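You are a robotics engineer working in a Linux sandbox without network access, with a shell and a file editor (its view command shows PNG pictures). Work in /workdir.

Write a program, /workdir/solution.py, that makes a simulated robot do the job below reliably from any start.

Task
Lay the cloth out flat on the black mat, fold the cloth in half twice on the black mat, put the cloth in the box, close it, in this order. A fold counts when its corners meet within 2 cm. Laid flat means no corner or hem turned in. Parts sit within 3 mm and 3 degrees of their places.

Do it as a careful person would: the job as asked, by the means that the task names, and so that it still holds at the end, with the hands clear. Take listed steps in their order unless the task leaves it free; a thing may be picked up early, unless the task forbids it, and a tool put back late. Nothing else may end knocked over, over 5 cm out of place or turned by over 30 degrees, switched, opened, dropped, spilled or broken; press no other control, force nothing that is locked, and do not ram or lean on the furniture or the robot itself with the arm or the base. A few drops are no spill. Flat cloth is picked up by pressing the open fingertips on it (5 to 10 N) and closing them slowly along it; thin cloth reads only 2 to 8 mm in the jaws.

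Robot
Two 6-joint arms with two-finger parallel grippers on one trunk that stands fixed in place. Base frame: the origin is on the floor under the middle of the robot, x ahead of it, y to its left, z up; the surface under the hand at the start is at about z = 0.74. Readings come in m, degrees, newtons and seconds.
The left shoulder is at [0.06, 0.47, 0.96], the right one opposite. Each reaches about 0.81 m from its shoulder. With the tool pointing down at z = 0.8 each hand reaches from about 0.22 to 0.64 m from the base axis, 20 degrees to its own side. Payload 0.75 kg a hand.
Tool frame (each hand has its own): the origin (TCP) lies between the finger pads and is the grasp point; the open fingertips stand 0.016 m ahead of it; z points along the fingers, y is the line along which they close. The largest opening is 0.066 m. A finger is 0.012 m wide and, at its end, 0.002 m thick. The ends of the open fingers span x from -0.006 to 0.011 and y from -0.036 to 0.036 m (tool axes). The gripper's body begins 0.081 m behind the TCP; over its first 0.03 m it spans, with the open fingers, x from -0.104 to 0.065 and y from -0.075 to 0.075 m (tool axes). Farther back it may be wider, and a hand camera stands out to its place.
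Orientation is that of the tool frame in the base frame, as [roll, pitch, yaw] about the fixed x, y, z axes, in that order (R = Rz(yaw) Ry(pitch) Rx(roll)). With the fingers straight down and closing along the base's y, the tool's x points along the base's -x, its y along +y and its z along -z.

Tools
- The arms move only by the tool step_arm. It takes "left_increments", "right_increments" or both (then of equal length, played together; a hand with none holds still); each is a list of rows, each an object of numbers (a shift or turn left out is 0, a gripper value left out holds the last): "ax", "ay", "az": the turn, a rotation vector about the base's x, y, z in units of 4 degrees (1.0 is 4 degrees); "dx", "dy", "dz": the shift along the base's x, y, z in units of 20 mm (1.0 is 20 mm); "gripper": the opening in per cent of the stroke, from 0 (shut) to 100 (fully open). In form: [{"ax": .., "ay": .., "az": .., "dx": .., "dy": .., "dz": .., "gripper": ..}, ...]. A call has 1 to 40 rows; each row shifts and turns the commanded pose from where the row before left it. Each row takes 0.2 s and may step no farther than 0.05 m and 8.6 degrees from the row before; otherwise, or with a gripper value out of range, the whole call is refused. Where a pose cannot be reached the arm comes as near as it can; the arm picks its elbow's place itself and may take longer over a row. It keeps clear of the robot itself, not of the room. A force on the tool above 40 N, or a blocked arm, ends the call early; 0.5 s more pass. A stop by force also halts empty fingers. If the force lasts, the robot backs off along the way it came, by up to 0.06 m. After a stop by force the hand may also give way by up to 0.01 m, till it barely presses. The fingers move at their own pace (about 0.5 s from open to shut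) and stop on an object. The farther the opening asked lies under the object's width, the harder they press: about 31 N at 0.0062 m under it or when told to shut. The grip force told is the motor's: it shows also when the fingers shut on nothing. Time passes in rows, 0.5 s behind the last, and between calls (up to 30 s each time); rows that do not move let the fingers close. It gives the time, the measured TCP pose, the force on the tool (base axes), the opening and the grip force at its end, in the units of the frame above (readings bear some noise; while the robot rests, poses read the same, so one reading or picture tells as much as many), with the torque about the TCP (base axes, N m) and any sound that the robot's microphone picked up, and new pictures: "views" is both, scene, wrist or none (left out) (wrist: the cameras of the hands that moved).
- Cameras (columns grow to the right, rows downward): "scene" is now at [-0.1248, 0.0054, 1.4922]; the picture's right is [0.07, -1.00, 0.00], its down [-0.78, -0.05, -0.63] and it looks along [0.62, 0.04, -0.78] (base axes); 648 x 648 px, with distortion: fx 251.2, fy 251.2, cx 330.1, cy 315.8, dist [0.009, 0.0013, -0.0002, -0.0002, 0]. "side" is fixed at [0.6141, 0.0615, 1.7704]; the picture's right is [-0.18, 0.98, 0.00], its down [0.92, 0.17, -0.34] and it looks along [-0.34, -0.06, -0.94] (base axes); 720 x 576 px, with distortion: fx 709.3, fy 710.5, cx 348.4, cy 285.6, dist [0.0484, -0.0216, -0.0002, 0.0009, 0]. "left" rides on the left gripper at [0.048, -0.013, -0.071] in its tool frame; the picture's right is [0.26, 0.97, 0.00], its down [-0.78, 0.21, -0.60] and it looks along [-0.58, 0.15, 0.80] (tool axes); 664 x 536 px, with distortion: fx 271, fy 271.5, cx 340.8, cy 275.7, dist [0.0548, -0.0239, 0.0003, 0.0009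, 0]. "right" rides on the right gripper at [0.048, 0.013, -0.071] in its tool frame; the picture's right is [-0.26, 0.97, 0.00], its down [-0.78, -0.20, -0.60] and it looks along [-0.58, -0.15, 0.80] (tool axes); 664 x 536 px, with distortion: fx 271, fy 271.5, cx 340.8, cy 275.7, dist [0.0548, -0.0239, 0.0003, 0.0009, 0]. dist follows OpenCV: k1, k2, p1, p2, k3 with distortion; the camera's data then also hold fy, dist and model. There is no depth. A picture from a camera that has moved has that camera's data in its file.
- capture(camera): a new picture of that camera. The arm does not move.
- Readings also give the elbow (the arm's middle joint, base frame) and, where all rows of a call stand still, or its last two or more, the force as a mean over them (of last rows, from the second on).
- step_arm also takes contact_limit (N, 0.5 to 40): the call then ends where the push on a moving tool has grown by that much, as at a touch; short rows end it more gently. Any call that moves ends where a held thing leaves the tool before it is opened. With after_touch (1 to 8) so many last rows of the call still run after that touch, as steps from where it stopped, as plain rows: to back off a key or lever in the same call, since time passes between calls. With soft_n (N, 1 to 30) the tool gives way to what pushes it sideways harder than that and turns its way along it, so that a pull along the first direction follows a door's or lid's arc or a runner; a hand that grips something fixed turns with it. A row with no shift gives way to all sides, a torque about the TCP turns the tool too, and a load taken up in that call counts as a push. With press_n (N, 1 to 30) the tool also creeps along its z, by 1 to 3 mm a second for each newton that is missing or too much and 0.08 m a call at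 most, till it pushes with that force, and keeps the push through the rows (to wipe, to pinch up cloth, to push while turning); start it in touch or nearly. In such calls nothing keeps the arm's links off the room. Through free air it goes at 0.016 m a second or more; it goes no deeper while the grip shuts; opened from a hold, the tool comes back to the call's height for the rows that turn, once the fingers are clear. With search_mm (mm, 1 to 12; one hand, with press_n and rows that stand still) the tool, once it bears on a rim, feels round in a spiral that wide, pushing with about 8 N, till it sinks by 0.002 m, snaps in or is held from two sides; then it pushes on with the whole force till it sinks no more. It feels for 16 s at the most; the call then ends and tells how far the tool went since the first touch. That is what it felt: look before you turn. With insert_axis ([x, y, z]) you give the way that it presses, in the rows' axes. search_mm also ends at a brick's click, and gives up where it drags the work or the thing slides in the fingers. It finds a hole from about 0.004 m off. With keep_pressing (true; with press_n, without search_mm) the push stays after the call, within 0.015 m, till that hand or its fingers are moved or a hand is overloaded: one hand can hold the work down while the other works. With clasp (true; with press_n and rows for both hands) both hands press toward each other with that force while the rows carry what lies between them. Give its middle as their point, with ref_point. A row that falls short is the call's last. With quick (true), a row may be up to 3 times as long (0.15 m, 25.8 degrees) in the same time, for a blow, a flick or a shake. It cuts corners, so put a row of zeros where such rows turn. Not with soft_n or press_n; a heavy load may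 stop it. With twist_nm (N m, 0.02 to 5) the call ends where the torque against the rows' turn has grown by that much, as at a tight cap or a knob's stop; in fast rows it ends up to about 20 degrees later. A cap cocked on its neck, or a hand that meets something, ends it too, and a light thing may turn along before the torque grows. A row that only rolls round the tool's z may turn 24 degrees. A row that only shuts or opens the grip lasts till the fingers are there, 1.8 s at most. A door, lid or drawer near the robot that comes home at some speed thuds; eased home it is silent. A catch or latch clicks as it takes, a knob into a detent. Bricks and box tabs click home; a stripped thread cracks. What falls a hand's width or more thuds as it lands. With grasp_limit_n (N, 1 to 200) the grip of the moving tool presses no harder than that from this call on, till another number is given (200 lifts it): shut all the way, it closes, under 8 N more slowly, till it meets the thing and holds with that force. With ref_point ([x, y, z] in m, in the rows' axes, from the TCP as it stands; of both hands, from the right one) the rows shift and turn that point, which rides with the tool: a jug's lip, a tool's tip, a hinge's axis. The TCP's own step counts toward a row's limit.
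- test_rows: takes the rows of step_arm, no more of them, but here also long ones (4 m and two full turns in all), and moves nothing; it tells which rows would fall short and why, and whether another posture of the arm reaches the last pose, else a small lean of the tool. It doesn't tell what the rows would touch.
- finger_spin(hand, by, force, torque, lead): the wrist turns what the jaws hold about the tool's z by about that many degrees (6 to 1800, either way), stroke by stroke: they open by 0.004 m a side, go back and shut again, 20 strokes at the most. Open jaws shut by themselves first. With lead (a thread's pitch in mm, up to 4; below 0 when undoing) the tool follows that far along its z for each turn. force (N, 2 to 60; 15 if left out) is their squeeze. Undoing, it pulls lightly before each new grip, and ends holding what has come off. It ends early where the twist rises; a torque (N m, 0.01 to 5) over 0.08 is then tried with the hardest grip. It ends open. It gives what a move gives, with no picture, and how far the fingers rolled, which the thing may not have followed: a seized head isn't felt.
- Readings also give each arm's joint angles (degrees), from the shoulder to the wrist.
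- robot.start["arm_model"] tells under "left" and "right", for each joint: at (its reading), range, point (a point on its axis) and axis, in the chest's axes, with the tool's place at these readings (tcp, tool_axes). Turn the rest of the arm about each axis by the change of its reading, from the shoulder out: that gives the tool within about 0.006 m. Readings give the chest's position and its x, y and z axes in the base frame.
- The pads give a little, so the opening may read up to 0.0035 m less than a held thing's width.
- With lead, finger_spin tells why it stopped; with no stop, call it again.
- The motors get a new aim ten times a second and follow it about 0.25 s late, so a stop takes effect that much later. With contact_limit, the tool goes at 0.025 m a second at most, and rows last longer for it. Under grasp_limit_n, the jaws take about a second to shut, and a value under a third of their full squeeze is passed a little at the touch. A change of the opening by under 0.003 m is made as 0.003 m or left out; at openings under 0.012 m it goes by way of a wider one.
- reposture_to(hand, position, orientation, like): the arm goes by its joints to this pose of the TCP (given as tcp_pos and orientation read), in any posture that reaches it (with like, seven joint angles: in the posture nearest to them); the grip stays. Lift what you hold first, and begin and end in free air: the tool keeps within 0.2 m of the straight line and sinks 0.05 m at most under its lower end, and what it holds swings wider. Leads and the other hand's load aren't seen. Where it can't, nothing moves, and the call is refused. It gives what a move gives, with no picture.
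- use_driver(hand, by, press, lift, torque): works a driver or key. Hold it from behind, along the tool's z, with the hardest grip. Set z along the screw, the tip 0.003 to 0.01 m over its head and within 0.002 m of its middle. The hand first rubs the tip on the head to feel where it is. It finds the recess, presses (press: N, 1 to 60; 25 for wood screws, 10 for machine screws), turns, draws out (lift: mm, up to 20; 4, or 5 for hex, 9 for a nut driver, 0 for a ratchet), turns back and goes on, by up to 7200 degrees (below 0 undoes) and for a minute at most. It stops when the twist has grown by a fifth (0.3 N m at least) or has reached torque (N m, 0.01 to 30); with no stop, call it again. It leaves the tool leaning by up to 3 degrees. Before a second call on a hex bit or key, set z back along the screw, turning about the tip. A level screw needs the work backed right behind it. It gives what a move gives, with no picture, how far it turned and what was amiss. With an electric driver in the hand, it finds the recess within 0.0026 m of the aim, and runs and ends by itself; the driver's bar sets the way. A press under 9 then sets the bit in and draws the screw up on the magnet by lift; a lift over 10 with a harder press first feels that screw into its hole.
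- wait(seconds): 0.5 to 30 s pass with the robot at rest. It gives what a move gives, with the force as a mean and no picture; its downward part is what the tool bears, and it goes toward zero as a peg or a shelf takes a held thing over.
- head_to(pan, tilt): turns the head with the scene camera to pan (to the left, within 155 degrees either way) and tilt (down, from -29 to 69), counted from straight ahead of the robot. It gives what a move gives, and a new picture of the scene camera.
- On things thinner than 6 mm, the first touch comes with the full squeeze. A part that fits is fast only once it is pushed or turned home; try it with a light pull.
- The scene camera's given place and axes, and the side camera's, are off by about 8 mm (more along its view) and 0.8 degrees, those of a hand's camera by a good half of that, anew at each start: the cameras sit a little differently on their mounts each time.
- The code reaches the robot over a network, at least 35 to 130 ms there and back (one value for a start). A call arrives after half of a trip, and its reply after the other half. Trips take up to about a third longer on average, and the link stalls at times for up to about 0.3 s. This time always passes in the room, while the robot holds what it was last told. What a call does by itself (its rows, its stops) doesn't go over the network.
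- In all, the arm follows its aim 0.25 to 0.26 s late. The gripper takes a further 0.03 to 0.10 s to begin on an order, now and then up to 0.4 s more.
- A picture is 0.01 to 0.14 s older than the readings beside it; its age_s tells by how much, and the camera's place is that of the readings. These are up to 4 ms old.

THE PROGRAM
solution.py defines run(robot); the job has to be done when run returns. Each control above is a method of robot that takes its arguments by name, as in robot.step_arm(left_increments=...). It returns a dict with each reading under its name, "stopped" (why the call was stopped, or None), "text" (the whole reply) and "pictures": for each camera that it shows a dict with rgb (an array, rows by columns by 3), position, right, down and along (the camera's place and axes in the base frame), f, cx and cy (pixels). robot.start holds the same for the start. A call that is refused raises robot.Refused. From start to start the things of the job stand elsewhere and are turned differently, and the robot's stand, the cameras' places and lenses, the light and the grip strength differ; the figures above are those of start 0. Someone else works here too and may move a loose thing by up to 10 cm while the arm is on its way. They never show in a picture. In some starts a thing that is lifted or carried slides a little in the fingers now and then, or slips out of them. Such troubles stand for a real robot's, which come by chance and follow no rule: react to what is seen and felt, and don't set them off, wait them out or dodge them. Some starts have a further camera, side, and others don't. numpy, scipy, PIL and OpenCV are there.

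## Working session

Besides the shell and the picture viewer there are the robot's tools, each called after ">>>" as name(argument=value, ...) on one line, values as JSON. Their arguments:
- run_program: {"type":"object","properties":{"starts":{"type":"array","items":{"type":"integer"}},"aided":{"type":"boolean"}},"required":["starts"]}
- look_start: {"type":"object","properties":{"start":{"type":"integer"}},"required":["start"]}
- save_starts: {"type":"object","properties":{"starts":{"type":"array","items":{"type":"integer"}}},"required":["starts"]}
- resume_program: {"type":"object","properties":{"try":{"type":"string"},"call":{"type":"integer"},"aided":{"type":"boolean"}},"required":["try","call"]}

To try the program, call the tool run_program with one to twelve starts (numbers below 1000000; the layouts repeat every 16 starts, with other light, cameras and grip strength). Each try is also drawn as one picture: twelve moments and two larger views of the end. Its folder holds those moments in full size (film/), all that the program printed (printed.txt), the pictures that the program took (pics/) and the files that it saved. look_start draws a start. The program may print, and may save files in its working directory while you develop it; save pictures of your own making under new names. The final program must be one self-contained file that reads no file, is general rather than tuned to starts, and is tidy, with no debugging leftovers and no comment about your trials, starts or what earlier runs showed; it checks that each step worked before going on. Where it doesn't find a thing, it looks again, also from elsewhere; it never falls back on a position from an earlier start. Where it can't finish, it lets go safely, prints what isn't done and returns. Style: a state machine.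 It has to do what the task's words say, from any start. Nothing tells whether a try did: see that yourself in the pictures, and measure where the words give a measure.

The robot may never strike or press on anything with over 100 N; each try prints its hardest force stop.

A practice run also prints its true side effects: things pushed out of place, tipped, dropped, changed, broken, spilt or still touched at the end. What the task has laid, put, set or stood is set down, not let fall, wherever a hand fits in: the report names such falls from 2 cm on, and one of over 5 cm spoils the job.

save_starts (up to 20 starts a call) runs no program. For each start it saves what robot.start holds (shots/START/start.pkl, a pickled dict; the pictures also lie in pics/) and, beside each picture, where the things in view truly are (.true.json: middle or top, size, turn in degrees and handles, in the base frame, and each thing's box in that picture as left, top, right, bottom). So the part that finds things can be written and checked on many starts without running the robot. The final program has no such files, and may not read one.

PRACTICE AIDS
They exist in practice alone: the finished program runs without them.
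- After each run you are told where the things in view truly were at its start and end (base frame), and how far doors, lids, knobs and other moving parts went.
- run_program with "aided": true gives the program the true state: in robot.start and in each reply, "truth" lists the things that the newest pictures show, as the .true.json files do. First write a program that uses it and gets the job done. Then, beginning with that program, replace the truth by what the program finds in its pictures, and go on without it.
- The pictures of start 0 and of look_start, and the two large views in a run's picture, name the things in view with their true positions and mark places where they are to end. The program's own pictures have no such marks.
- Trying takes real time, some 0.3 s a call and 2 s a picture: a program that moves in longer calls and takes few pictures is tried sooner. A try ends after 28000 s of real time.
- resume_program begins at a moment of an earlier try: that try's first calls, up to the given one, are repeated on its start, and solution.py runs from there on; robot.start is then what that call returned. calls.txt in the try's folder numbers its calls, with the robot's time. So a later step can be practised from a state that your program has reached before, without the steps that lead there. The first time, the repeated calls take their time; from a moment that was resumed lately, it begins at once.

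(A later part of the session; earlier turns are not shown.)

```bash
cd /workdir && cat src/a_head.py src/b_arm.py
```

```text
"""Spread a crumpled cloth, fold it twice, put it in its box and close the box."""
import math

import cv2
import numpy as np
from scipy import ndimage
from scipy.optimize import least_squares
from scipy.spatial import ConvexHull
from scipy.spatial.transform import Rotation

SIDES = ("left", "right")
SIGN = {"left": 1.0, "right": -1.0}
OTHER = {"left": "right", "right": "left"}
NEAREST_HAND = {"box": "left", "lid": "right"}
UP = np.array([0.0, 0.0, 1.0])

TABLE = 0.740                 # height of the mat
TIP = 0.016                   # fingertips ahead of the TCP
STROKE = 0.066                # largest opening of the jaws
BOX_HALF, BOX_HEIGHT = 0.108, 0.060
LID_PLATE = (0.010, 0.014)    # lower and upper face of the lid's plate over its foot
LID_HEIGHT = 0.039            # top of its handle
SEAT = BOX_HEIGHT - LID_PLATE[0]      # the foot of the lid over the mat when the box is closed
CLOTH = 0.315                 # side of the cloth


class Trouble(Exception):
    """A step cannot be carried out."""


# ---------------------------------------------------------------- geometry

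def rot_x(deg):
    c, s = math.cos(math.radians(deg)), math.sin(math.radians(deg))
    return np.array([[1, 0, 0], [0, c, -s], [0, s, c]])


def rot_y(deg):
    c, s = math.cos(math.radians(deg)), math.sin(math.radians(deg))
    return np.array([[c, 0, s], [0, 1, 0], [-s, 0, c]])


def rot_z(deg):
    c, s = math.cos(math.radians(deg)), math.sin(math.radians(deg))
    return np.array([[c, -s, 0], [s, c, 0], [0, 0, 1]])


def turn(vector):
    """Matrix of a rotation vector in degrees."""
    return cv2.Rodrigues(np.radians(np.asarray(vector, float)))[0]


def turn_vector(matrix):
    return Rotation.from_matrix(matrix).as_rotvec(degrees=True)


def norm(v):
    return float(np.linalg.norm(v))


def unit(v):
    return np.asarray(v, float) / max(norm(v), 1e-9)


def heading(v):
    return math.degrees(math.atan2(v[1], v[0]))


def direction(deg):
    return np.array([math.cos(math.radians(deg)), math.sin(math.radians(deg))])


def across(v):
    return np.array([-v[1], v[0]])


def wrap(deg, period=360.0):
    return (deg + period / 2) % period - period / 2


def at_height(xy, z):
    return np.array([xy[0], xy[1], z], float)


def hand_axes(closing, lean=0.0):
    """Fingers down, closing along the heading `closing`, leaned about that line."""
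    return rot_z(closing - 90.0) @ rot_y(180.0 - lean)


def square(place, half):
    """The four corners of a square at place = (x, y, yaw)."""
    u = direction(place[2]) * half
    return np.array([place[:2] + a * u + b * across(u) for a, b in ((1, 1), (-1, 1), (-1, -1), (1, -1))])


# ---------------------------------------------------------------- arms

class Arm:
    """Kinematics of one arm, with its calibration and the state of its soft joints.

    Joints (degrees): waist, shoulder, elbow, forearm roll, wrist pitch, wrist roll.
    """
    LOW = np.array([-110.0, -60.0, 20.0, -80.0, 10.0, -165.0])
    HIGH = np.array([110.0, 77.5, 150.0, 80.0, 118.0, 165.0])
    BAND = np.array([0.15, 0.25, 0.36, 0.10, 0.15, 0.12])       # half the dead band of friction
    LOADED = np.array([0.0, 0.66, 0.0, 0.0, 0.0, 0.0])          # and how it grows with the joint's deflection
    GIVE = np.array([0.8, 0.25, 0.23, 3.0, 0.9, 3.0])           # degrees per N m
    BALLS = np.array([(0.0, y, -0.085, 0.033) for y in (-0.05, -0.025, 0.0, 0.025, 0.05)]
                     + [(x, 0.0, -0.118, 0.033) for x in (-0.08, -0.05)] + [(0.045, 0.0, -0.076, 0.024)]
                     + [(0.0, 0.0, z, 0.036) for z in (-0.13, -0.165, -0.2)]
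                     + [(0.0, y, z, r) for y in (-0.024, 0.024) for z, r in ((-0.045, 0.030), (-0.005, 0.021))])

    def __init__(self, side, start):
        model = start["arm_model"][side]
        points = np.array(model["point"])
        self.side = side
        self.shoulder = points[1] + np.array(start["chest position"])
        self.upper = norm(points[3] - points[1])
        self.fore = norm(points[5] - points[3])
        self.hand = norm(model["tcp"] - points[5])
        self.offsets = np.zeros(6)          # true minus read joint angles
        self.shift = np.zeros(3)            # true minus given place of the arm's foot
        self.slack = np.zeros(6)            # where each joint stands in its dead band, -1 to 1
        self.read(start)
        self.rebase()
        picture = start["pictures"][side]
        p, R = self.forward(self.q)
        self.lens = picture
        self.given_mount = (R.T @ (np.array(picture["position"]) - p), R.T @ camera_axes(picture))
        self.mount = self.given_mount

    def correct(self, errors):
        """Takes joint offsets (degrees), the camera's shift and turn (mm, degrees) and the foot's shift (mm)."""
        position, axes = self.given_mount
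        self.offsets = errors[:6]
        self.mount = (position + axes @ errors[6:9] / 1000, axes @ turn(errors[9:12]))
        self.shift = errors[12:15] / 1000

    def frames(self, q):
        a = rot_z(q[0]) @ rot_y(q[1])
        b = a @ rot_y(q[2])
        c = b @ rot_z(q[3])
        R = c @ rot_y(q[4]) @ rot_z(q[5])
        elbow = self.shoulder + a[:, 2] * self.upper
        wrist = elbow + b[:, 2] * self.fore
        axes = np.array([UP, a[:, 1], a[:, 1], b[:, 2], c[:, 1], R[:, 2]])
        points = np.array([self.shoulder, self.shoulder, elbow, wrist, wrist, wrist])
        return wrist + R[:, 2] * self.hand, R, axes, points

    def forward(self, q):
        return self.frames(q)[:2]

    def inverse(self, p, R):
        w = p - R[:, 2] * self.hand - self.shoulder
        cos = (w @ w - self.upper ** 2 - self.fore ** 2) / (2 * self.upper * self.fore)
        elbow = math.acos(min(1.0, max(-1.0, cos)))
        shoulder = math.atan2(math.hypot(w[0], w[1]), w[2]) - math.atan2(
            self.fore * math.sin(elbow), self.upper + self.fore * math.cos(elbow))
        waist, shoulder, elbow = heading(w), math.degrees(shoulder), math.degrees(elbow)
        W = (rot_z(waist) @ rot_y(shoulder + elbow)).T @ R
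        wrist = (math.atan2(W[1, 2], W[0, 2]), math.acos(min(1.0, max(-1.0, W[2, 2]))),
                 math.atan2(W[2, 1], -W[2, 0]))
        return np.r_[waist, shoulder, elbow, np.degrees(wrist)]

    def joints_for(self, p, R):
        """The joint readings at which the tool truly has this pose."""
        return self.inverse(p - self.shift, R) - self.offsets

    def pose_at(self, q):
        """The true pose of the tool at these joint readings."""
        p, R = self.forward(q + self.offsets)
        return p + self.shift, R

    def margin(self, p, R):
        """Degrees left to the nearest joint limit; below zero where the pose is out of reach."""
        q = self.joints_for(p, R)
        return float(min((q - self.LOW).min(), (self.HIGH - q).min()))

    def strain(self, p, R):
        """By how many degrees, or for the reach millimetres, this pose comes too near to each limit."""
        q = self.joints_for(p, R)
        w = p - self.shift - R[:, 2] * self.hand - self.shoulder
        wrist = np.array([w[2], norm(w[:2])])
        elbow = self.upper * direction(min(self.HIGH[1] + self.offsets[1] - 4.0, heading(wrist) - 14.0))
        return [*np.delete(self.LOW + 3.0 - q, 2), *np.delete(q - self.HIGH + 3.0, 1), 1000 * (norm(wrist - elbow) - self.fore)]

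    @staticmethod
    def sag(q):
        a, b, c = np.sin(np.radians([q[1], q[1] + q[2], q[1] + q[2] + q[4]]))
        return np.array([0.0, 0.85 * a + 0.95 * b, 0.28 * b, 0.0, 0.2 * c, 0.0])

    def read(self, reply):
        R = Rotation.from_euler("xyz", reply[self.side + "_orientation"], degrees=True).as_matrix()
        self.q = self.inverse(np.array(reply[self.side + "_tcp_pos"]), R)
        self.p, self.R = self.pose_at(self.q)
        self.opening = reply[self.side + "_opening"]
        self.force = np.array(reply.get(self.side + "_mean force", reply[self.side + "_wrist_force"]))

    def aim_for(self, q, push):
        """The motors' aim that brings the joints to q and presses down there."""
        p, _, axes, points = self.frames(q)
        bend = self.GIVE * np.einsum("ij,ij->i", np.cross(points - p, UP * push), axes) - self.sag(q)
        return q + bend + (self.BAND + self.LOADED * np.abs(bend)) * self.slack

    def rebase(self):
        """The motors' aim follows from where the arm has come to rest."""
        self.goal = self.q.copy()
        self.aim = self.aim_for(self.q, 0.0)

    def rows(self, path):
        """Rows for step_arm along (joints, opening, push) steps, made good for sag and friction."""
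        rows = []
        p0, R0 = self.forward(self.aim)
        for q, opening, push in path:
            moving = np.abs(q - self.goal) > 0.04
            self.slack = np.where(moving, np.sign(q - self.goal), self.slack)
            self.goal = np.where(moving, q, self.goal)
            self.aim = self.aim_for(q, push)
            p1, R1 = self.forward(self.aim)
            shift, twist = (p1 - p0) / 0.02, turn_vector(R1 @ R0.T) / 4.0
            shift *= min(1.0, 2.45 / max(norm(shift), 1e-9))
            twist *= min(1.0, 2.1 / max(norm(twist), 1e-9))
            p0, R0 = p0 + shift * 0.02, turn(twist * 4.0) @ R0
            row = dict(zip(("dx", "dy", "dz", "ax", "ay", "az"), map(float, np.r_[shift, twist].round(6))))
            if opening is not None:
                row["gripper"] = float(np.clip(100.0 * opening / STROKE, 0.0, 100.0))
            rows.append(row)
        self.aim = self.inverse(p0, R0)
        return rows

    def balls(self, pose):
        """Balls (x, y, z, radius) that hold the hand and the forearm."""
        joints = self.frames(self.inverse(*pose))[3]
        forearm = np.c_[np.linspace(joints[2], joints[3], 7), np.full(7, 0.042)]
        return np.vstack([np.c_[pose[0] + self.BALLS[:, :3] @ pose[1].T, self.BALLS[:, 3]], forearm])

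    def camera_pose(self, q):
        p, R = self.pose_at(q)
        return p + R @ self.mount[0], R @ self.mount[1]


# ---------------------------------------------------------------- cameras

def camera_axes(picture):
    u, _, v = np.linalg.svd(np.array([picture["right"], picture["down"], picture["along"]], float).T)
    return u @ v


class View:
    """A picture with the pose of its camera."""

    def __init__(self, name, picture, q=None, opening=None):
        self.name, self.q, self.opening = name, q, opening
        self.rgb = np.asarray(picture["rgb"])
        self.given_pose = np.array(picture["position"], float), camera_axes(picture)
        self.C, self.R = self.given_pose
        self.f = picture["f"]
        self.K = np.array([[self.f, 0, picture["cx"]], [0, picture.get("fy", self.f), picture["cy"]], [0, 0, 1.0]])
        self.dist = np.array(picture.get("dist", np.zeros(5)), float)
        self.free = np.ones(self.rgb.shape[:2], bool)       # pixels that no finger covers

    def project(self, points):
        c = (np.asarray(points, float).reshape(-1, 3) - self.C) @ self.R
        x = c[:, :2] / np.maximum(c[:, 2:], 1e-3)
        r2 = np.minimum((x * x).sum(1, keepdims=True), 2.6)
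        k1, k2, p1, p2, k3 = self.dist
        xy = x[:, :1] * x[:, 1:]
        tangential = np.hstack([2 * p1 * xy + p2 * (r2 + 2 * x[:, :1] ** 2), 2 * p2 * xy + p1 * (r2 + 2 * x[:, 1:] ** 2)])
        x = x * (1 + r2 * (k1 + r2 * (k2 + r2 * k3))) + np.where(r2 < 2.6, tangential, 0.0)
        return x * [self.K[0, 0], self.K[1, 1]] + self.K[:2, 2]

    def normalised(self, pixels):
        return cv2.undistortPoints(np.asarray(pixels, float).reshape(-1, 1, 2), self.K, self.dist).reshape(-1, 2)

    def rays(self, pixels):
        x = self.normalised(pixels)
        return np.c_[x, np.ones(len(x))] @ self.R.T

    def on_plane(self, pixels, z):
        d = self.rays(pixels)
        return self.C + d * (z - self.C[2]) / np.minimum(d[:, 2:], -1e-3)

    def region(self, points):
        """Mask of the convex hull of these points in space."""
        mask = np.zeros(self.rgb.shape[:2], np.uint8)
        hull = cv2.convexHull(np.clip(self.project(points), -4000, 4000).astype(np.int32))
        return cv2.fillConvexPoly(mask, hull, 1) > 0


def finger_points(opening, side):
    """Points in the tool frame whose hull holds one finger (side is 1 or -1)."""
    levels = ((0.017, -0.005, 0.008, 0.004), (-0.032, -0.015, 0.018, 0.037), (-0.06, -0.025, 0.014, 0.038))
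    return np.array([[x, side * (opening / 2 + y), z] for z, x0, x1, wide in levels
                     for x in (x0, x1) for y in (-0.003, wide)])


# ---------------------------------------------------------------- the robot

class Rig:
    """Moves the arms in true base coordinates and takes calibrated pictures."""

    def __init__(self, robot):
        self.robot = robot
        self.arms = {side: Arm(side, robot.start) for side in SIDES}
        self.scene_error = np.zeros(6)
        self.reply = robot.start
        self.stopped = ""

    def take(self, reply):
        self.reply = reply
        for arm in self.arms.values():
            arm.read(reply)

    def spaces(self, lefts, rights):
        """Distance between the two arms for every pair of these poses."""
        a = np.array([self.arms["left"].balls(pose) for pose in lefts])[:, None, :, None]
        b = np.array([self.arms["right"].balls(pose) for pose in rights])[None, :, None, :]
        return (np.linalg.norm(a[..., :3] - b[..., :3], axis=-1) - a[..., 3] - b[..., 3]).min((2, 3))

    def space_along(self, paths):
        """The least distance between the arms on these paths."""
        length = len(next(iter(paths.values())))
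        poses = [[arm.pose_at(paths[side][k][0] if side in paths else arm.q) for k in range(length)] for side, arm in self.arms.items()]
        return min(self.spaces([left], [right])[0, 0] for left, right in zip(*poses))

    def play(self, paths, contact=False, **options):
        """Runs equally long paths of (joints, opening, push); False if the robot stopped early."""
        if self.space_along(paths) < min(0.0, self.space_along({"left": [(self.arms["left"].q,)]}) - 0.002):
            raise Trouble("the arms would meet")
        for first in range(0, len(next(iter(paths.values()))), 40):
            rows = {side + "_increments": self.arms[side].rows(path[first:first + 40]) for side, path in paths.items()}
            self.take(self.robot.step_arm(**rows, **options))
            short = [str(text) for key, text in self.reply.items() if "out of reach" in key]
            self.stopped = self.reply["stopped"] or " ".join(short)
            trace_call(self, rows)  #dev
            if self.stopped:
                log('   STOP t=%.0f' % self.reply['time'], self.stopped[:150])  #dev
                break
        for side in SIDES if self.stopped else () if contact else paths:
            self.arms[side].rebase()
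        if short and not contact:
            raise Trouble("an arm fell short of its way")
        return not self.stopped

    def slipped(self):
        """Whether the last move was stopped only because something moved in the jaws."""
        return "left the tool" in self.stopped

    def follow(self, routes, opening=None, step=0.025, twist=6.0, rest=1, **options):
        """Straight lines through the poses (p, R) of each hand's route, the hands in step."""
        starts = {side: self.arms[side].pose_at(self.arms[side].goal) for side in routes}
        paths = {side: [] for side in routes}
        for leg in range(len(next(iter(routes.values())))):
            moves = {side: (route[leg][0] - starts[side][0], turn_vector(route[leg][1] @ starts[side][1].T))
                     for side, route in routes.items()}
            count = max(1, math.ceil(max(max(norm(d) / step, norm(w) / twist) for d, w in moves.values())))
            for side, (d, w) in moves.items():
                p, R = starts[side]
                paths[side] += [(self.arms[side].joints_for(p + d * t, turn(w * t) @ R), opening, 0.0)
                                for t in np.arange(1, count + 1) / count]
                starts[side] = routes[side][leg]
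        return self.play({side: path + path[-1:] * rest for side, path in paths.items()}, **options)

    def go(self, poses, **options):
        return self.follow({side: [pose] for side, pose in poses.items()}, **options)

    def settle(self, poses, within=0.0012, tries=3, **options):
        """Goes to these poses and corrects what is left."""
        for _ in range(tries):
            if not self.go(poses, **options):
                return False
            if all(norm(self.arms[side].p - p) < within for side, (p, _) in poses.items()):
                break
        return True

    def swing_paths(self, poses, opening, rest):
        goals = {side: self.arms[side].joints_for(*pose) for side, pose in poses.items()}
        count = 1
        for side, q in goals.items():
            arm = self.arms[side]
            way = [arm.forward(arm.goal + (q - arm.goal) * t) for t in np.linspace(0, 1, 9)]
            for (p0, R0), (p1, R1) in zip(way, way[1:]):
                count = max(count, math.ceil(8 * max(norm(p1 - p0) / 0.04, norm(turn_vector(R1 @ R0.T)) / 7.8)))
        steps = np.r_[np.arange(1, count + 1) / count, np.ones(rest)]
        openings = opening if isinstance(opening, dict) else dict.fromkeys(goals, opening)
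        return {side: [(self.arms[side].goal + (q - self.arms[side].goal) * t, openings[side], 0.0) for t in steps] for side, q in goals.items()}

    def swing(self, poses, opening=None, rest=1):
        """Moves through free air by the joints; two arms that would come close go one after the other."""
        turns = [poses] + [{side: pose} for side, pose in poses.items() if len(poses) > 1]
        paths = [self.swing_paths(part, opening, rest) for part in turns]
        spaces = [min(0.02, self.space_along(path)) for path in paths]
        first = int(np.argmax(spaces))
        self.play(paths[first])
        others = {side: pose for side, pose in poses.items() if side not in turns[first]}
        if others:
            self.play(self.swing_paths(others, opening, rest))

    def parked(self, side):
        arm = self.arms[side]
        return arm.shoulder + [0.25, -0.05 * SIGN[side], 0.06], hand_axes(90.0 - 11.0 * SIGN[side])

    def park(self, sides=SIDES, opening=None):
        """Takes these hands out of the way and out of the head's view."""
        away = {side: self.parked(side) for side in sides if norm(self.arms[side].p - self.parked(side)[0]) > 0.03}
        if away:
            self.swing(away, opening)

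    def unlock(self, side):
        """Parks an arm that is stuck at a limit, in whatever way the robot finds."""
        p, R = self.parked(side)
        self.take(self.robot.reposture_to(hand=side, position=p.tolist(), orientation=Rotation.from_matrix(R).as_euler("xyz", degrees=True).tolist()))
        self.arms[side].rebase()

    def look(self, name):
        picture = self.robot.capture(camera=name)["pictures"][name]
        arm = self.arms.get(name)
        return self.place_view(View(name, picture, arm.q.copy(), arm.opening) if arm else View(name, picture))

    def pose_of(self, view):
        if view.name in self.arms:
            return self.arms[view.name].camera_pose(view.q)
        return view.given_pose[0] + self.scene_error[:3] / 1000, turn(self.scene_error[3:]) @ view.given_pose[1]

    def place_view(self, view):
        """Gives the view its calibrated pose and masks the fingers in it."""
        view.C, view.R = self.pose_of(view)
        if view.name in self.arms:
            arm = self.arms[view.name]
            p, R = arm.pose_at(view.q)
            covered = np.zeros_like(view.free)
            for finger in (1, -1):
                covered |= view.region(p + finger_points(view.opening, finger) @ R.T)
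            view.free = ~ndimage.binary_dilation(np.maximum.accumulate(covered, axis=0), iterations=5)
        return view

    def viewpoint(self, side, target, distance, lean, roll, row=115):
        """Tool pose from which the hand's camera sees the target above the fingers."""
        arm = self.arms[side]
        ray = arm.mount[1] @ unit([0.0, (row - arm.lens["cy"]) / arm.lens["f"], 1.0])
        p = np.asarray(target, float)
        for _ in range(4):
            R = rot_z(heading(p - arm.shoulder)) @ rot_y(180.0 - lean) @ rot_z(roll)
            p = target - R @ (ray * distance + arm.mount[0])
        return p, R
```

```bash
cd /workdir && cat src/d_room.py src/f_hands.py
```

```text
# ---------------------------------------------------------------- room for the hands

def hand_outline():
    """Points on the gripper's rail, motor, camera and wrist, in the tool frame."""
    parts = (((-0.030, 0.028), np.linspace(-0.076, 0.076, 9), (-0.066, -0.105)),
             (np.linspace(-0.108, -0.03, 5), (-0.026, 0.026), (-0.092, -0.14)),
             ((0.035, 0.064), (-0.026, 0.0, 0.026), (-0.060,)),
             ((-0.035, 0.035), (-0.035, 0.035), (-0.16, -0.22)))
    return np.array([(x, y, z) for xs, ys, zs in parts for x in xs for y in ys for z in zs])


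class Room:
    """What stands round the cloth, and hand poses that keep clear of it."""
    HAND = hand_outline()
    FIXTURES = (((-0.33, 0.0, 0.0), (0.5, 2.0), 0.835),      # the robot's own stand
                ((1.32, 0.0, 0.0), (0.5, 2.0), 2.0),         # the wall behind the table
                ((0.5, 1.10, 0.0), (2.0, 0.5), 2.0),         # the wall at its left
                ((0.85, 0.55, 0.0), (0.21, 0.22), 0.89))     # what is stored in their corner

    def __init__(self, rig):
        self.rig = rig
        self.places = {}
        self.gap = 0.034          # kept between the arms

    def obstacles(self, without=()):
        """Blocks (place, half sizes, top), without "box", "lid" or the box's "inside"."""
        solids = list(self.FIXTURES)
        if "box" in self.places and "inside" in without:
            box = self.places["box"]
            solids += [(np.r_[box[:2] + direction(yaw) * (BOX_HALF + 0.006), yaw], (0.01, BOX_HALF), TABLE + BOX_HEIGHT) for yaw in box[2] + 90.0 * np.arange(4)]
        elif "box" in self.places and "box" not in without:
            solids.append((self.places["box"], (BOX_HALF, BOX_HALF), TABLE + BOX_HEIGHT))
        if "lid" in self.places and "lid" not in without:
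            solids.append((self.places["lid"], (BOX_HALF, BOX_HALF), TABLE + LID_PLATE[1]))
            solids.append((self.places["lid"], (0.03, 0.009), TABLE + LID_HEIGHT))
        return solids

    def gaps(self, points, without=()):
        """Distance of each point from the nearest obstacle; below zero inside it."""
        gaps = []
        for place, half, top in self.obstacles(without):
            u = direction(place[2])
            d = points[:, :2] - np.asarray(place[:2])
            out = np.c_[np.abs(d @ u) - half[0], np.abs(d @ across(u)) - half[1], points[:, 2] - top]
            gaps.append(np.linalg.norm(np.maximum(out, 0), axis=1) + np.minimum(out.max(1), 0))
        return np.min(gaps, axis=0)

    def floor_gaps(self, points, without=()):
        """The same for points (x, y) on the mat."""
        points = np.asarray(points, float).reshape(-1, 2)
        return self.gaps(np.c_[points, np.full(len(points), TABLE - 1.0)], without)

    def clearance(self, p, R, opening=0.0, without=()):
        body = p + self.HAND @ R.T
        fingers = p + np.vstack([finger_points(opening, 1), finger_points(opening, -1)]) @ R.T
        return min(self.gaps(np.vstack([body, fingers]), without).min(), body[:, 2].min() - TABLE)

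    def grips(self, side, point, closing, opening, leeway=0, height=TABLE, without=()):
        """Ways to set both fingertips down round this point, the easiest first.

        They close along the heading `closing`, give or take `leeway` degrees.
        """
        arm, found = self.rig.arms[side], []
        ahead = self.natural(side, point, None)
        for off in range(-leeway, leeway + 1, 15):
            for flip in (0.0, 180.0):
                line = ahead + wrap(closing + off + flip - ahead)
                for lean in range(-42, 43, 6):
                    tip = at_height(point, height + 0.007 * abs(math.sin(math.radians(lean))))
                    pose = with_tip(tip, hand_axes(line, lean))
                    if min(arm.margin(*raised(pose, rise)) for rise in (0.0, 0.06)) > 2.5 and self.clearance(*pose, opening, without) > 0.006:
                        found.append(Grip(side, pose, line, opening, abs(lean) + 0.6 * abs(off) + abs(line - ahead) / 15))
        return sorted(found, key=lambda grip: grip.cost)

    def together(self, lefts, rights, gap):
        """The easiest two of these grips that leave room for each other, or None."""
        if not (lefts and rights):
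            return None
        lefts, rights = lefts[:40], rights[:40]
        spaces = self.rig.spaces([grip.pose for grip in lefts], [grip.pose for grip in rights])
        costs = np.where(spaces > gap, np.hypot.outer([grip.cost for grip in lefts], [grip.cost for grip in rights]), np.inf)
        a, b = np.unravel_index(costs.argmin(), costs.shape)
        return [lefts[a], rights[b]] if np.isfinite(costs[a, b]) else None

    def strain(self, poses, without=()):
        """By how many degrees and millimetres these poses come too near to each limit."""
        arms, broken = self.rig.arms, []
        for side, pose in poses.items():
            broken += arms[side].strain(*pose) + [1000 * (0.009 - self.clearance(*pose, without=without))]
        left, right = ([poses.get(side, (arms[side].p, arms[side].R))] for side in SIDES)
        return np.maximum(broken + [1000 * (self.gap - self.rig.spaces(left, right)[0, 0])], 0.0)

    def bend(self, wanted, last, without=()):
        """Poses with the fingertips where they are wanted, turned no more than reach and room demand."""
        def poses(x):
            return {side: with_tip(tip_of(wanted[side]), turn(w) @ last[side][1]) for side, w in zip(wanted, x.reshape(-1, 3))}

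        def errors(x):
            trial = poses(x)
            turns = [turn_vector(trial[side][1] @ wanted[side][1].T) for side in wanted]
            return np.r_[np.ravel(turns), 0.7 * x, 20.0 * self.strain(trial, without)]

        x = np.ravel([turn_vector(wanted[side][1] @ last[side][1].T) for side in wanted])
        if np.abs(x).max() > 15.0 or self.strain(wanted, without).any():
            x = least_squares(errors, np.zeros(len(x)), x_scale=10.0, ftol=1e-3, max_nfev=25).x
        if self.strain(poses(x), without).max() > 3.0:
            raise Trouble("the hands have no room or reach")
        return poses(x)

    def above(self, poses):
        """Free poses a hand's width over these."""
        return self.bend({side: raised(pose, 0.105) for side, pose in poses.items()}, poses)

    def natural(self, side, point, closing):
        """Of the two headings along a closing line, the one that turns the wrist less."""
        ahead = heading(np.asarray(point)[:2] - self.rig.arms[side].shoulder[:2]) + 90.0
        return ahead if closing is None else ahead + wrap(closing - ahead, 180.0)


def lean_of(pose):
    return math.degrees(math.acos(min(1.0, -pose[1][2, 2])))


def raised(pose, height):
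    return pose[0] + UP * height, pose[1]


def moved(pose, shift):
    return pose[0] + at_height(shift, 0.0), pose[1]


def tip_of(pose):
    return pose[0] + pose[1] @ [0.002, 0.0, TIP]


def with_tip(tip, R):
    return tip - R @ [0.002, 0.0, TIP], R


class Grip:
    """Where and how one hand sets its open fingers down."""

    def __init__(self, side, pose, closing, opening, cost):
        self.side, self.pose, self.closing, self.opening, self.cost = side, pose, closing, opening, cost


# ---------------------------------------------------------------- handling cloth

class Hands:
    """Pinches, carries, stretches and lays cloth."""
    PRESS = 11.0              # newtons on the mat during a pinch
    TILT = 2.5                # degrees by which the finger that irons is raised over the one that holds
    WIDE = STROKE - 0.002
    HELD = 0.0009             # least opening with cloth in the jaws

    def __init__(self, rig, room):
        self.rig, self.room, self.arms = rig, room, rig.arms

    def pose(self, side):
        return self.arms[side].p.copy(), self.arms[side].R.copy()

    def tip(self, side):
        return tip_of(self.pose(side))

    def holds(self, side):
        return self.HELD < self.arms[side].opening < 0.02

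    def span(self):
        return norm(self.tip("left") - self.tip("right"))

    def touch_down(self, poses, force=PRESS):
        """Sets the fingertips on what lies under them, in steps that all lead downwards, and presses."""
        for height in (0.017, 0.009):
            if any(self.arms[side].p[2] > pose[0][2] + height - 0.004 for side, pose in poses.items()):
                self.rig.go({side: raised(pose, height) for side, pose in poses.items()}, step=0.012)
        falling = dict(poses)
        for height in (0.001, -0.003, -0.007, -0.011):
            self.rig.go({side: raised(pose, height) for side, pose in falling.items()}, step=0.005, contact=True)
            falling = {side: pose for side, pose in falling.items() if self.arms[side].p[2] < pose[0][2] + height + 0.0025}
            if not falling:
                break
        self.press(poses, force)

    def press(self, sides, force=PRESS):
        """Presses the fingertips down where they are."""
        for _ in range(4):
            heights = {side: self.arms[side].p[2] for side in sides}
            for side in sides:
                self.arms[side].goal = self.arms[side].q.copy()
            self.rig.play({side: [(self.arms[side].goal, None, force)] * 2 for side in sides}, contact=True)
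            if max(heights[side] - self.arms[side].p[2] for side in sides) < 0.0012:
                break

    def rub(self, paths, force=PRESS):
        """Follows paths of (pose, opening) pressed on the mat; what the hands lag is added to their aim."""
        extra = {side: UP * (self.arms[side].p[2] - path[0][0][0][2]) for side, path in paths.items()}
        length = len(next(iter(paths.values())))
        for first in range(1, length + 4, 4):
            parts = {side: path[first:first + 4] or path[-1:] * 2 for side, path in paths.items()}
            rows = {side: [(self.arms[side].joints_for(p + extra[side], R), opening, force) for (p, R), opening in part]
                    for side, part in parts.items()}
            for _ in range(4):
                if self.rig.play(rows, contact=True):
                    break
                rows = {side: part[-1:] * 2 for side, part in rows.items()}
            for side, part in parts.items():
                lag = extra[side][:2] + (part[-1][0][0] - self.arms[side].p)[:2]
                extra[side][:2] = lag * min(1.0, 0.02 / max(norm(lag), 1e-9))

    def approach(self, grips):
        """Brings the open fingers over their places; hands close together come in from outside."""
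        poses = {grip.side: grip.pose for grip in grips}
        outward = {side: np.zeros(2) for side in poses}
        if len(grips) == 2 and norm(grips[0].pose[0] - grips[1].pose[0]) < 0.27:
            outward = {side: unit(pose[0] - self.arms[side].shoulder)[:2] * -0.05 for side, pose in poses.items()}
        high = self.room.bend({side: raised(moved(pose, outward[side]), 0.12) for side, pose in poses.items()}, poses)
        self.rig.swing(high, {grip.side: grip.opening for grip in grips}, rest=0)
        self.rig.go({side: raised(pose, 0.05) for side, pose in poses.items()})

    def shut(self, sides, force=PRESS):
        """Shuts the fingers slowly, pressed down with this force, and goes on where cloth that shifts in the jaws has stopped the robot."""
        for _ in range(3):
            steps = {side: self.arms[side].opening * np.array([0.8, 0.55, 0.3, 0.0]) for side in sides}
            if self.rig.play({side: [(self.arms[side].goal, opening * (opening > 0.012), force) for opening in steps[side]]
                              for side in sides}, contact=True):
                break

    def gather(self, grips, lift):
        """From over their places, shuts the fingers on the cloth and lifts it."""
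        poses = {grip.side: grip.pose for grip in grips}
        self.touch_down(poses)
        log('  LANDED', {k: ((self.arms[k].p - p[0]) * 1000).round(1) for k, p in poses.items()})  #dev
        self.shut(poses)
        self.keep_going({side: [raised(pose, lift)] for side, pose in poses.items()}, step=0.01)
        log('  PINCH', {g.side: (self.arms[g.side].opening, round(lean_of(g.pose))) for g in grips})  #dev

    def pinch(self, grips, lift=0.014, tries=1):
        """Takes the cloth with these grips; a hand that misses tries again. True if every hand holds."""
        for attempt in range(tries):
            if attempt:
                self.rig.swing({grip.side: raised(grip.pose, 0.028) for grip in grips}, {grip.side: grip.opening for grip in grips}, rest=3)
            self.gather(grips, lift)
            grips = [grip for grip in grips if not self.holds(grip.side)]
            if not grips:
                return True
        return False

    def drag(self, poses, shifts, force, openings=(None, None)):
        """Draws the pressed fingertips along."""
        count = max(4, math.ceil(max(map(norm, shifts.values())) / 0.006))
        self.rub({side: [(moved(poses[side], shift * t), openings[0] and openings[0] + (openings[1] - openings[0]) * t)
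                         for t in np.linspace(0, 1, count + 1)] for side, shift in shifts.items()}, force)

    def shove(self, shifts, force):
        """Draws the pressed fingertips along until they have truly gone this far."""
        starts = {side: self.pose(side) for side in shifts}
        aims = {side: np.zeros(2) for side in shifts}
        for _ in range(20):
            lacks = {side: shift - (self.arms[side].p - starts[side][0])[:2] for side, shift in shifts.items()}
            lacks = {side: lack for side, lack in lacks.items() if lack @ unit(shifts[side]) > 0.0012}
            if not lacks:
                break
            for side, lack in lacks.items():
                aims[side] = aims[side] + lack * min(1.0, 0.007 / norm(lack))
            self.rig.play({side: [(self.arms[side].joints_for(*moved(starts[side], aims[side])), None, force)] for side in lacks}, contact=True)

    def iron(self, corners, tug=0.0):
        """Flattens corners = {side: (point, outward)}: one finger holds the cloth down there while the other slides out over the tip."""
        options = [self.room.grips(side, point + out * self.WIDE / 2, heading(out), self.WIDE, leeway=15) for side, (point, out) in corners.items()]
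        both = len(options) == 2 and self.room.together(*options, 0.075)
        for grips in [both] if both else [found[:1] for found in options if found]:
            outs = {grip.side: direction(grip.closing) * np.sign(direction(grip.closing) @ corners[grip.side][1]) for grip in grips}
            shifts = {side: out * (self.WIDE - 0.012) / 2 for side, out in outs.items()}
            poses = {grip.side: with_tip(tip_of(moved(grip.pose, -shifts[grip.side])),
                                         turn(at_height(across(outs[grip.side]), 0.0) * -self.TILT) @ grip.pose[1]) for grip in grips}
            self.rig.park([side for side in SIDES if side not in poses])
            self.approach([Grip(side, pose, None, 0.012, 0.0) for side, pose in poses.items()])
            self.touch_down(poses, 9.0)
            goals = {side: self.arms[side].p[:2] + shifts[side] + outs[side] * tug for side in poses}
            self.drag(poses, shifts, 9.0, (0.012, self.WIDE))
            lacks = {side: (goals[side] - self.arms[side].p[:2]) @ outs[side] for side in poses}
            log('  IRON', {g.side: (round(g.closing), round(lean_of(g.pose)), round(1000 * lacks[g.side], 1)) for g in grips})  #dev
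            self.shove({side: outs[side] * lack for side, lack in lacks.items() if lack > 0.001}, 9.0)
            self.lift_off(list(poses))

    def remaining(self, routes):
        """What is left of these routes from where the hands are."""
        offs = np.sum([[norm(p - self.arms[side].p) + 0.003 * norm(turn_vector(R @ self.arms[side].R.T)) for p, R in route]
                       for side, route in routes.items()], axis=0)
        return {side: route[min(int(offs.argmin()) + 1, len(route) - 1):] for side, route in routes.items()}

    def keep_going(self, routes, **options):
        """Follows the routes, and takes them up again where a stop was only cloth shifting."""
        for _ in range(5):
            if self.rig.follow(routes, **options) or not self.rig.slipped():
                break
            routes = self.remaining(routes)

    def plan(self, ways, step=0.022, without=(), start=None):
        """Poses along ways = {side: [(fingertips, heading of the closing line, tilt if any)]}, leaned as little as may be."""
        last = start or {side: self.arms[side].pose_at(self.arms[side].goal) for side in ways}
        before, routes = dict(last), {side: [] for side in ways}
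        for leg in zip(*ways.values()):
            after = {side: with_tip(np.asarray(tip, float), turn(sum(tilt, np.zeros(3))) @ hand_axes(closing)) for side, (tip, closing, *tilt) in zip(ways, leg)}
            moves = {side: (tip_of(after[side]) - tip_of(before[side]), turn_vector(after[side][1] @ before[side][1].T)) for side in ways}
            count = math.ceil(max(max(norm(d) / step, norm(w) / 6.0, 1.0) for d, w in moves.values()))
            for t in np.arange(1, count + 1) / count:
                last = self.room.bend({side: with_tip(tip_of(before[side]) + d * t, turn(w * t) @ before[side][1])
                                       for side, (d, w) in moves.items()}, last, without)
                for side in ways:
                    routes[side].append(last[side])
            before = after
        return routes

    def carry(self, ways, step=0.022, without=(), **options):
        """Goes along these ways; where the robot finds its arms too close, they lean farther apart for the rest."""
        routes, usual = self.plan(ways, step, without), self.room.gap
        try:
            while True:
                try:
                    return self.keep_going(routes, step=0.04, twist=7.5, **options)
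                except Trouble:
                    if "other arm" not in self.rig.stopped or self.room.gap > usual + 0.025:
                        raise
                self.room.gap += 0.01
                routes = self.plan({side: [(tip_of(pose), heading(pose[1][:, 1])) for pose in route]
                                    for side, route in self.remaining(routes).items()}, step, without)
        finally:
            self.room.gap = usual

    def closing(self, side):
        return heading(self.arms[side].R[:, 1])

    def stretch(self, limit):
        """Moves the hands apart until the cloth holds them back; returns their distance."""
        poses = {side: self.arms[side].pose_at(self.arms[side].goal) for side in SIDES}
        along = unit(poses["left"][0] - poses["right"][0])
        lags, pulled = [], 0.0
        while self.span() < limit and pulled < 0.3 and all(map(self.holds, SIDES)):
            pulled += 0.016
            self.rig.go({side: (p + along * SIGN[side] * pulled / 2, R) for side, (p, R) in poses.items()}, contact=True)
            lags.append(pulled - self.span())
            if self.rig.stopped or lags[-1] - min(lags) > 0.008:
                break
        return self.span()

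    def set_down(self, sides):
        """Lowers the hands until what they hold rests on something."""
        drop = min(self.tip(side)[2] for side in sides) - TABLE - 0.012
        poses = {side: self.pose(side) for side in sides}
        if drop > 0.0:
            low = self.room.bend({side: raised(pose, -drop) for side, pose in poses.items()}, poses, without=("box", "lid"))
            self.rig.go(low, step=0.01, contact=True, contact_limit=12)

    def open(self, sides, opening):
        self.rig.play({side: [(self.arms[side].goal, opening * t, 0.0) for t in (0.3, 0.6, 1, 1)] for side in sides})

    def let_go(self, sides, opening=0.04):
        self.open(sides, opening)
        self.lift_off(sides)

    def lift_off(self, sides):
        poses = {side: self.pose(side) for side in sides}
        high = self.room.above(poses)
        self.keep_going({side: [raised(pose, 0.03), high[side]] for side, pose in poses.items()}, step=0.02, rest=0)
```

```bash
cd /workdir && cat src/g_box.py src/g_spread.py
```

```text
# ---------------------------------------------------------------- box and lid

def taken_along(pose, place, goal, rise=0.0):
    """The pose of a hand once it has taken a thing from one place (x, y, yaw) to another."""
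    Z = rot_z(goal[2] - place[2])
    return at_height(goal, rise) + Z @ (pose[0] - at_height(place, 0.0)), Z @ pose[1]


class Mover:
    """Slides the box by a wall and carries the lid by its handle."""
    HANDLE = (0.013, 0.022)       # openings of the jaws on the lid's handle
    WALL = (0.0012, 0.009)        # and on the wall of the box

    def __init__(self, rig, room, eyes):
        self.rig, self.room, self.eyes = rig, room, eyes

    def jaws(self, side, opening):
        self.rig.play({side: [(self.rig.arms[side].goal, opening, 0.0)] * 4}, contact=True)

    def holds(self, side, openings):
        return openings[0] < self.rig.arms[side].opening < openings[1]

    def plan(self, grips, place, goals, rise=0.0, fits=lambda way: True):
        """The easiest grip, and the goal, with which the thing can be taken all the way."""
        options = [(grip.cost + abs(goal[2] - place[2]) / 12 + 500 * norm(goal[:2] - goals[0][:2]), grip, goal) for grip in grips for goal in goals]
        for _, grip, goal in sorted(options, key=lambda option: option[0]):
            arm = self.rig.arms[grip.side]
            places = [place + (goal - place) * t for t in np.linspace(0, 1, 13)]
            way = [taken_along(grip.pose, place, there, rise) for there in places]
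            joints = np.array([arm.joints_for(*pose) for pose in way])
            if min(arm.margin(*pose) for pose in way) > 1.5 and np.abs(np.diff(joints, axis=0)).max() < 90.0 and fits(places):
                return grip, goal
        raise Trouble("no grip takes it all the way")

    def grasp(self, grip, openings):
        """Shuts the jaws on what lies under the grip; False, with the hand clear again, if it is not there."""
        rig, side = self.rig, grip.side
        rig.swing(self.room.above({side: grip.pose}), grip.opening, rest=0)
        rig.go({side: raised(grip.pose, 0.035)})
        if rig.settle({side: grip.pose}, step=0.008, tries=2) and norm(rig.arms[side].p - grip.pose[0]) < 0.006:
            self.jaws(side, max(0.0, openings[0] - 0.005))
            log('  GRASP', side, rig.arms[side].opening, (rig.arms[side].p - grip.pose[0]) * 1000)  #dev
            if self.holds(side, openings):
                return True
        self.release(side, grip.opening)
        return False

    def release(self, side, opening):
        self.jaws(side, opening)
        pose = self.rig.arms[side].p, self.rig.arms[side].R
        self.rig.follow({side: [raised(pose, 0.03), self.room.above({side: pose})[side]]}, step=0.02, rest=0)

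    def slide_box(self, spot, short=0.0):
        """One go at sliding the box to this spot, or up to `short` nearer to the arm; returns where it was grasped, or None."""
        box = self.eyes.find("box", "left")
        grips = []
        for outward in (direction(box[2] + 90.0 * k) for k in range(4)):
            for grip in self.room.grips("left", box[:2] + outward * (BOX_HALF - 0.0025), heading(outward), 0.035,
                                        height=TABLE + BOX_HEIGHT - 0.02, without=("box",)):
                along = outward @ unit(spot - box[:2])
                grip.cost += 100 * (1.0 - abs(along)) + 15 * (along < 0)
                grips.append(grip)
        nearer = unit(self.rig.arms["left"].shoulder[:2] - spot) * short
        grip, goal = self.plan(grips, box, [np.r_[spot + nearer * t, box[2]] for t in (0.0, 1.0)])
        if not self.grasp(grip, self.WALL):
            return None
        end = taken_along(grip.pose, box, goal)
        self.rig.follow({"left": [raised(grip.pose, 0.003), raised(end, 0.003), end]}, step=0.015, contact=True)
        self.release("left", 0.03)
        self.room.places["box"] = goal
        return box

    def take_lid(self, side, goals, foot=TABLE, rise=0.0):
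        """Grasps the handle; returns the lid's place, the grip and the goal it suits, or None."""
        lid = self.eyes.find("lid", side, foot)
        height = foot + LID_PLATE[1] + 0.005 + (max(0.0, self.eyes.excess["lid"]) if foot > TABLE else 0.0)
        grips = self.room.grips(side, lid, lid[2] + 90.0, 0.05, height=height, without=("lid",))
        if not grips and foot == TABLE:
            return self.draw_lid(side, lid)
        goals = [np.r_[goal[:2], lid[2] + wrap(goal[2] - lid[2]) + extra] for goal in goals for extra in (-360.0, 0.0, 360.0)]

        def fits(way):
            gaps = [self.room.floor_gaps(square(there, BOX_HALF), ("lid", "box") if rise else ("lid",)).min() for there in way]
            return min(gaps) > min(0.006, gaps[0], gaps[-1]) - 0.002

        grip, goal = self.plan(grips, lid, goals, rise, fits)
        return (lid, grip, goal) if self.grasp(grip, self.HANDLE) else None

    def draw_lid(self, side, lid):
        """Draws a lid that lies too far off for a level grip nearer, with the jaws loosely round its handle."""
        rig = self.rig
        wanted = {side: with_tip(at_height(lid, TABLE + LID_PLATE[1] + 0.014), hand_axes(self.room.natural(side, lid, lid[2] + 90.0)))}
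        pose = self.room.bend(wanted, wanted, without=("lid",))[side]
        shift = unit(rig.arms[side].shoulder[:2] - lid[:2]) * 0.08
        rig.swing(self.room.above({side: pose}), 0.05, rest=0)
        if rig.follow({side: [raised(pose, 0.035), pose]}, step=0.01):
            self.jaws(side, 0.026)
            rig.go({side: moved(pose, shift)}, step=0.012, contact=True)
            self.room.places["lid"] = lid + np.r_[shift, 0.0]
        self.release(side, 0.05)

    def move_lid(self, side, goals, foot=TABLE):
        """One go at setting the lid down at one of these places on the mat."""
        rise = 0.016 if foot == TABLE else 0.028
        taken = self.take_lid(side, goals, foot, 0.0 if foot == TABLE else rise)
        if taken:
            lid, grip, goal = taken
            way = [taken_along(grip.pose, lid, lid + (goal - lid) * t, rise) for t in np.linspace(0, 1, 5)]
            end = taken_along(grip.pose, lid, goal, TABLE - foot)
            if self.rig.follow({side: way + [raised(end, 0.016)]}, step=0.02):
                self.rig.go({side: end}, step=0.006, contact=True)
                self.room.places["lid"] = goal
            elif self.holds(side, self.HANDLE):
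                raise Trouble("the lid has met something")
            self.release(side, grip.opening)

    def close_box(self):
        """One go at setting the lid on the box."""
        rig, arm = self.rig, self.rig.arms["left"]
        box = self.eyes.find("box", "left")
        taken = self.take_lid("left", [box + [0.0, 0.0, 90.0 * k] for k in range(4)], rise=BOX_HEIGHT)
        if not taken:
            return
        lid, grip, goal = taken
        held = arm.p.copy(), arm.R.copy()
        way = [taken_along(held, lid, lid + (goal - lid) * t, BOX_HEIGHT + 0.018) for t in np.linspace(0, 1, 5)]
        seat = taken_along(held, lid, goal, SEAT)
        if rig.follow({"left": way}, step=0.025) and rig.settle({"left": raised(seat, 0.016)}, within=0.0007, tries=4):
            log('  OVER', (arm.p - seat[0]) * 1000, turn_vector(arm.R @ seat[1].T), arm.opening)  #dev
            rig.go({"left": raised(seat, -0.003)}, step=0.003, contact=True)
            log('  SEAT', (arm.p - seat[0]) * 1000, turn_vector(arm.R @ seat[1].T), arm.force)  #dev
            if arm.p[2] > seat[0][2] + 0.002:
                rig.take(rig.robot.step_arm(left_increments=[{}] * 4, press_n=6, search_mm=6))
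                arm.rebase()
                log('  SEARCHED', (arm.p - seat[0]) * 1000, rig.reply['text'][-300:])  #dev
        elif self.holds("left", self.HANDLE):
            raise Trouble("the lid has met something")
        self.release("left", grip.opening)

# ---------------------------------------------------------------- spreading

class Spreader:
    """Takes the cloth by two corners, lets it hang between the hands and lays it down trailing."""
    LANE = -0.005                 # y of the laid cloth's middle
    NEAR, FAR = 0.275, 0.56       # x of the hands at the end of a lay towards or away from the robot
    DEEP, SHALLOW = (0.018, 0.050), (0.008, 0.042)      # a bite: how far in from the tip, and how wide

    def __init__(self, rig, room, eyes, hands):
        self.rig, self.room, self.eyes, self.hands = rig, room, eyes, hands
        self.held = []            # where the corners that were held last have been laid
        self.missed = False
        self.chance = np.random.default_rng(0)

    def corner_grips(self, side, tip, bite):
        """One finger comes down beyond the tip and draws the cloth against the other."""
        return self.room.grips(side, tip.point - tip.outward * bite[0], heading(tip.outward), bite[1], leeway=30)

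    def choose(self, outline):
        """The tips to take, by hand, and the grips for them; corners that hung free are the safest."""
        tips = outline.tips()[:8]
        wide = outline.area > 0.6 * CLOTH ** 2
        doubts = [tip.doubt + self.chance.normal(0.0, 0.2) + (2.0 if wide else 3.5) * any(norm(tip.point - p) < 0.07 for p in self.held) for tip in tips]
        bite = self.SHALLOW if wide and not self.missed else self.DEEP
        grips = [{side: self.corner_grips(side, tip, bite) for side in SIDES} for tip in tips]
        pairs = []
        for a, left in enumerate(tips):
            for b, right in enumerate(tips):
                gap = norm(left.point - right.point)
                if gap > 0.08 and (left.point - right.point)[1] > -0.3 * gap:
                    short = 50 * max(0.0, 0.29 - gap) if wide else 10 * max(0.0, 0.24 - gap)
                    pairs.append((doubts[a] + doubts[b] + 60 * max(0.0, gap - 0.33) + short, a, b))
        pairs.sort()
        for cost, a, b in pairs:
            both = self.room.together(grips[a]["left"], grips[b]["right"], 0.04)
            if both and cost < pairs[0][0] + 4.0:
                return {"left": tips[a], "right": tips[b]}, both
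        single = [(doubt + options[side][0].cost / 30 - 8.0 * SIGN[side] * (tip.point - outline.middle)[1], k, side)
                  for k, (tip, doubt, options) in enumerate(zip(tips, doubts, grips)) for side in SIDES if options[side]]
        if not single:
            raise Trouble("the cloth is out of reach")
        _, k, side = min(single)
        return {side: tips[k]}, grips[k][side][:1]

    def step(self, outline):
        """One go at opening the cloth further."""
        tips, grips = self.choose(outline)
        JOB.chosen(tips, grips)  #dev
        if len(grips) == 1:
            self.rig.park([OTHER[grips[0].side]])
        self.hands.approach(grips)
        self.missed = not self.hands.pinch(grips, lift=0.02)
        if self.missed:
            self.hands.let_go(list(tips))
        elif len(grips) == 1:
            self.draw_out(grips[0].side)
        else:
            line = tips["left"].point - tips["right"].point
            self.lay(tips, 1.0 if (outline.middle - tips["left"].point) @ across(line) > 0 else -1.0)

    def draw_out(self, side):
        """Draws one held corner to the near side of its own hand."""
        hands = self.hands
        end = np.array([0.30, self.LANE + 0.16 * SIGN[side]])
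        hands.carry({side: [(point, hands.closing(side)) for point in (at_height(hands.tip(side), 0.86), at_height(end, 0.80), at_height(end, 0.755))]})
        hands.let_go([side])
        self.held = []

    def lay(self, tips, way):
        """Lays the cloth with the hands going away from the robot (way 1) or towards it (way -1)."""
        hands = self.hands
        outward = {side: direction(SIGN[side] * (90.0 - 45.0 * way)) for side in SIDES}
        first = {side: hands.closing(side) for side in SIDES}
        twist = {side: wrap(heading(outward[side]) - heading(tips[side].outward)) for side in SIDES}
        closing = {side: first[side] + twist[side] for side in SIDES}
        span = max(min(hands.span(), 0.17), hands.span() - 0.03)
        start, end = 0.42 - 0.05 * way, self.FAR if way > 0 else self.NEAR
        line, middle = hands.tip("left") - hands.tip("right"), (hands.tip("left") + hands.tip("right")) / 2
        ways = {side: [(at_height(hands.tip(side), 0.84), first[side])] for side in SIDES}
        for t in np.linspace(0.25, 1.0, 4):
            point = at_height(middle[:2] + t * (np.array([start, self.LANE]) - middle[:2]), 0.84 + 0.23 * t)
            half = direction(heading(line) + t * wrap(90.0 - heading(line))) * span / 2
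            for side in SIDES:
                ways[side].append((point + at_height(half, 0.0) * SIGN[side], first[side] + twist[side] * t))
        hands.carry(ways)
        span = hands.stretch(0.40)
        JOB.hung(span)  #dev
        span = min(span - 0.010, 0.38)
        way_down = ((0.32, 1.07), (0.29, 1.0), (0.13, 0.83), (0.04, 0.775), (0.0, 0.752))
        hands.carry({side: [((end - way * back, self.LANE + SIGN[side] * span / 2, z), closing[side]) for back, z in way_down] for side in SIDES})
        self.held = [hands.tip(side)[:2] for side in SIDES]
        hands.let_go(SIDES)

    def smooth(self, square, corners):
        """Irons these corners of the cloth that lies open, two on a diagonal at a time."""
        for diagonal in ((0, 2), (3, 1)):
            self.hands.iron({side: (square.corners[k] - square.outward[k] * np.clip(2 * square.blunt[k] + 0.018, 0.058, 0.09), square.outward[k])
                             for side, k in zip(SIDES, diagonal) if k in corners}, tug=0.002)

    def turn_over(self, outline, square):
        """Lays the open cloth on its other face, so that a tip that was tucked under it comes to lie on top."""
        hands = self.hands
        way, corners = min((1.0, (0, 1)), (-1.0, (3, 2)), key=lambda choice: square.blunt[list(choice[1])].max() - 0.002 * choice[0])
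        tips = {side: Tip(outline.nearest(square.corners[k]), square.outward[k], 0.0) for side, k in zip(SIDES, corners)}
        grips = self.room.together(*[self.corner_grips(side, tips[side], self.SHALLOW) for side in SIDES], 0.04)
        if not grips:
            return self.step(outline)
        JOB.chosen(tips, grips); log('  FLIP', way)  #dev
        hands.approach(grips)
        if not hands.pinch(grips, lift=0.02, tries=2):
            return hands.let_go(SIDES)
        first, span = {side: hands.closing(side) for side in SIDES}, hands.span() - 0.02
        twist = {side: wrap(SIGN[side] * (90.0 - 45.0 * way) + 180.0 - heading(tips[side].outward)) for side in SIDES}
        hands.carry({side: [(at_height(hands.tip(side), 0.84), first[side]),
                            ((0.42 - 0.06 * way, self.LANE + SIGN[side] * span / 2, 1.08), first[side] + twist[side] / 2)] for side in SIDES})
        span = min(hands.stretch(0.40) - 0.010, 0.38)
        JOB.hung(span)  #dev
        end = 0.585 if way > 0 else self.NEAR
        way_down = ((0.355, 1.075, 0.5), (0.345, 1.045, 0.5), (0.255, 1.005, 0.6), (0.11, 0.83, 1.0), (0.04, 0.775, 1.0), (0.0, 0.752, 1.0))
        hands.carry({side: [((end - way * back, self.LANE + SIGN[side] * span / 2, z), first[side] + twist[side] * share)
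                            for back, z, share in way_down] for side in SIDES})
        self.held = [hands.tip(side)[:2] for side in SIDES]
        hands.let_go(SIDES)
```

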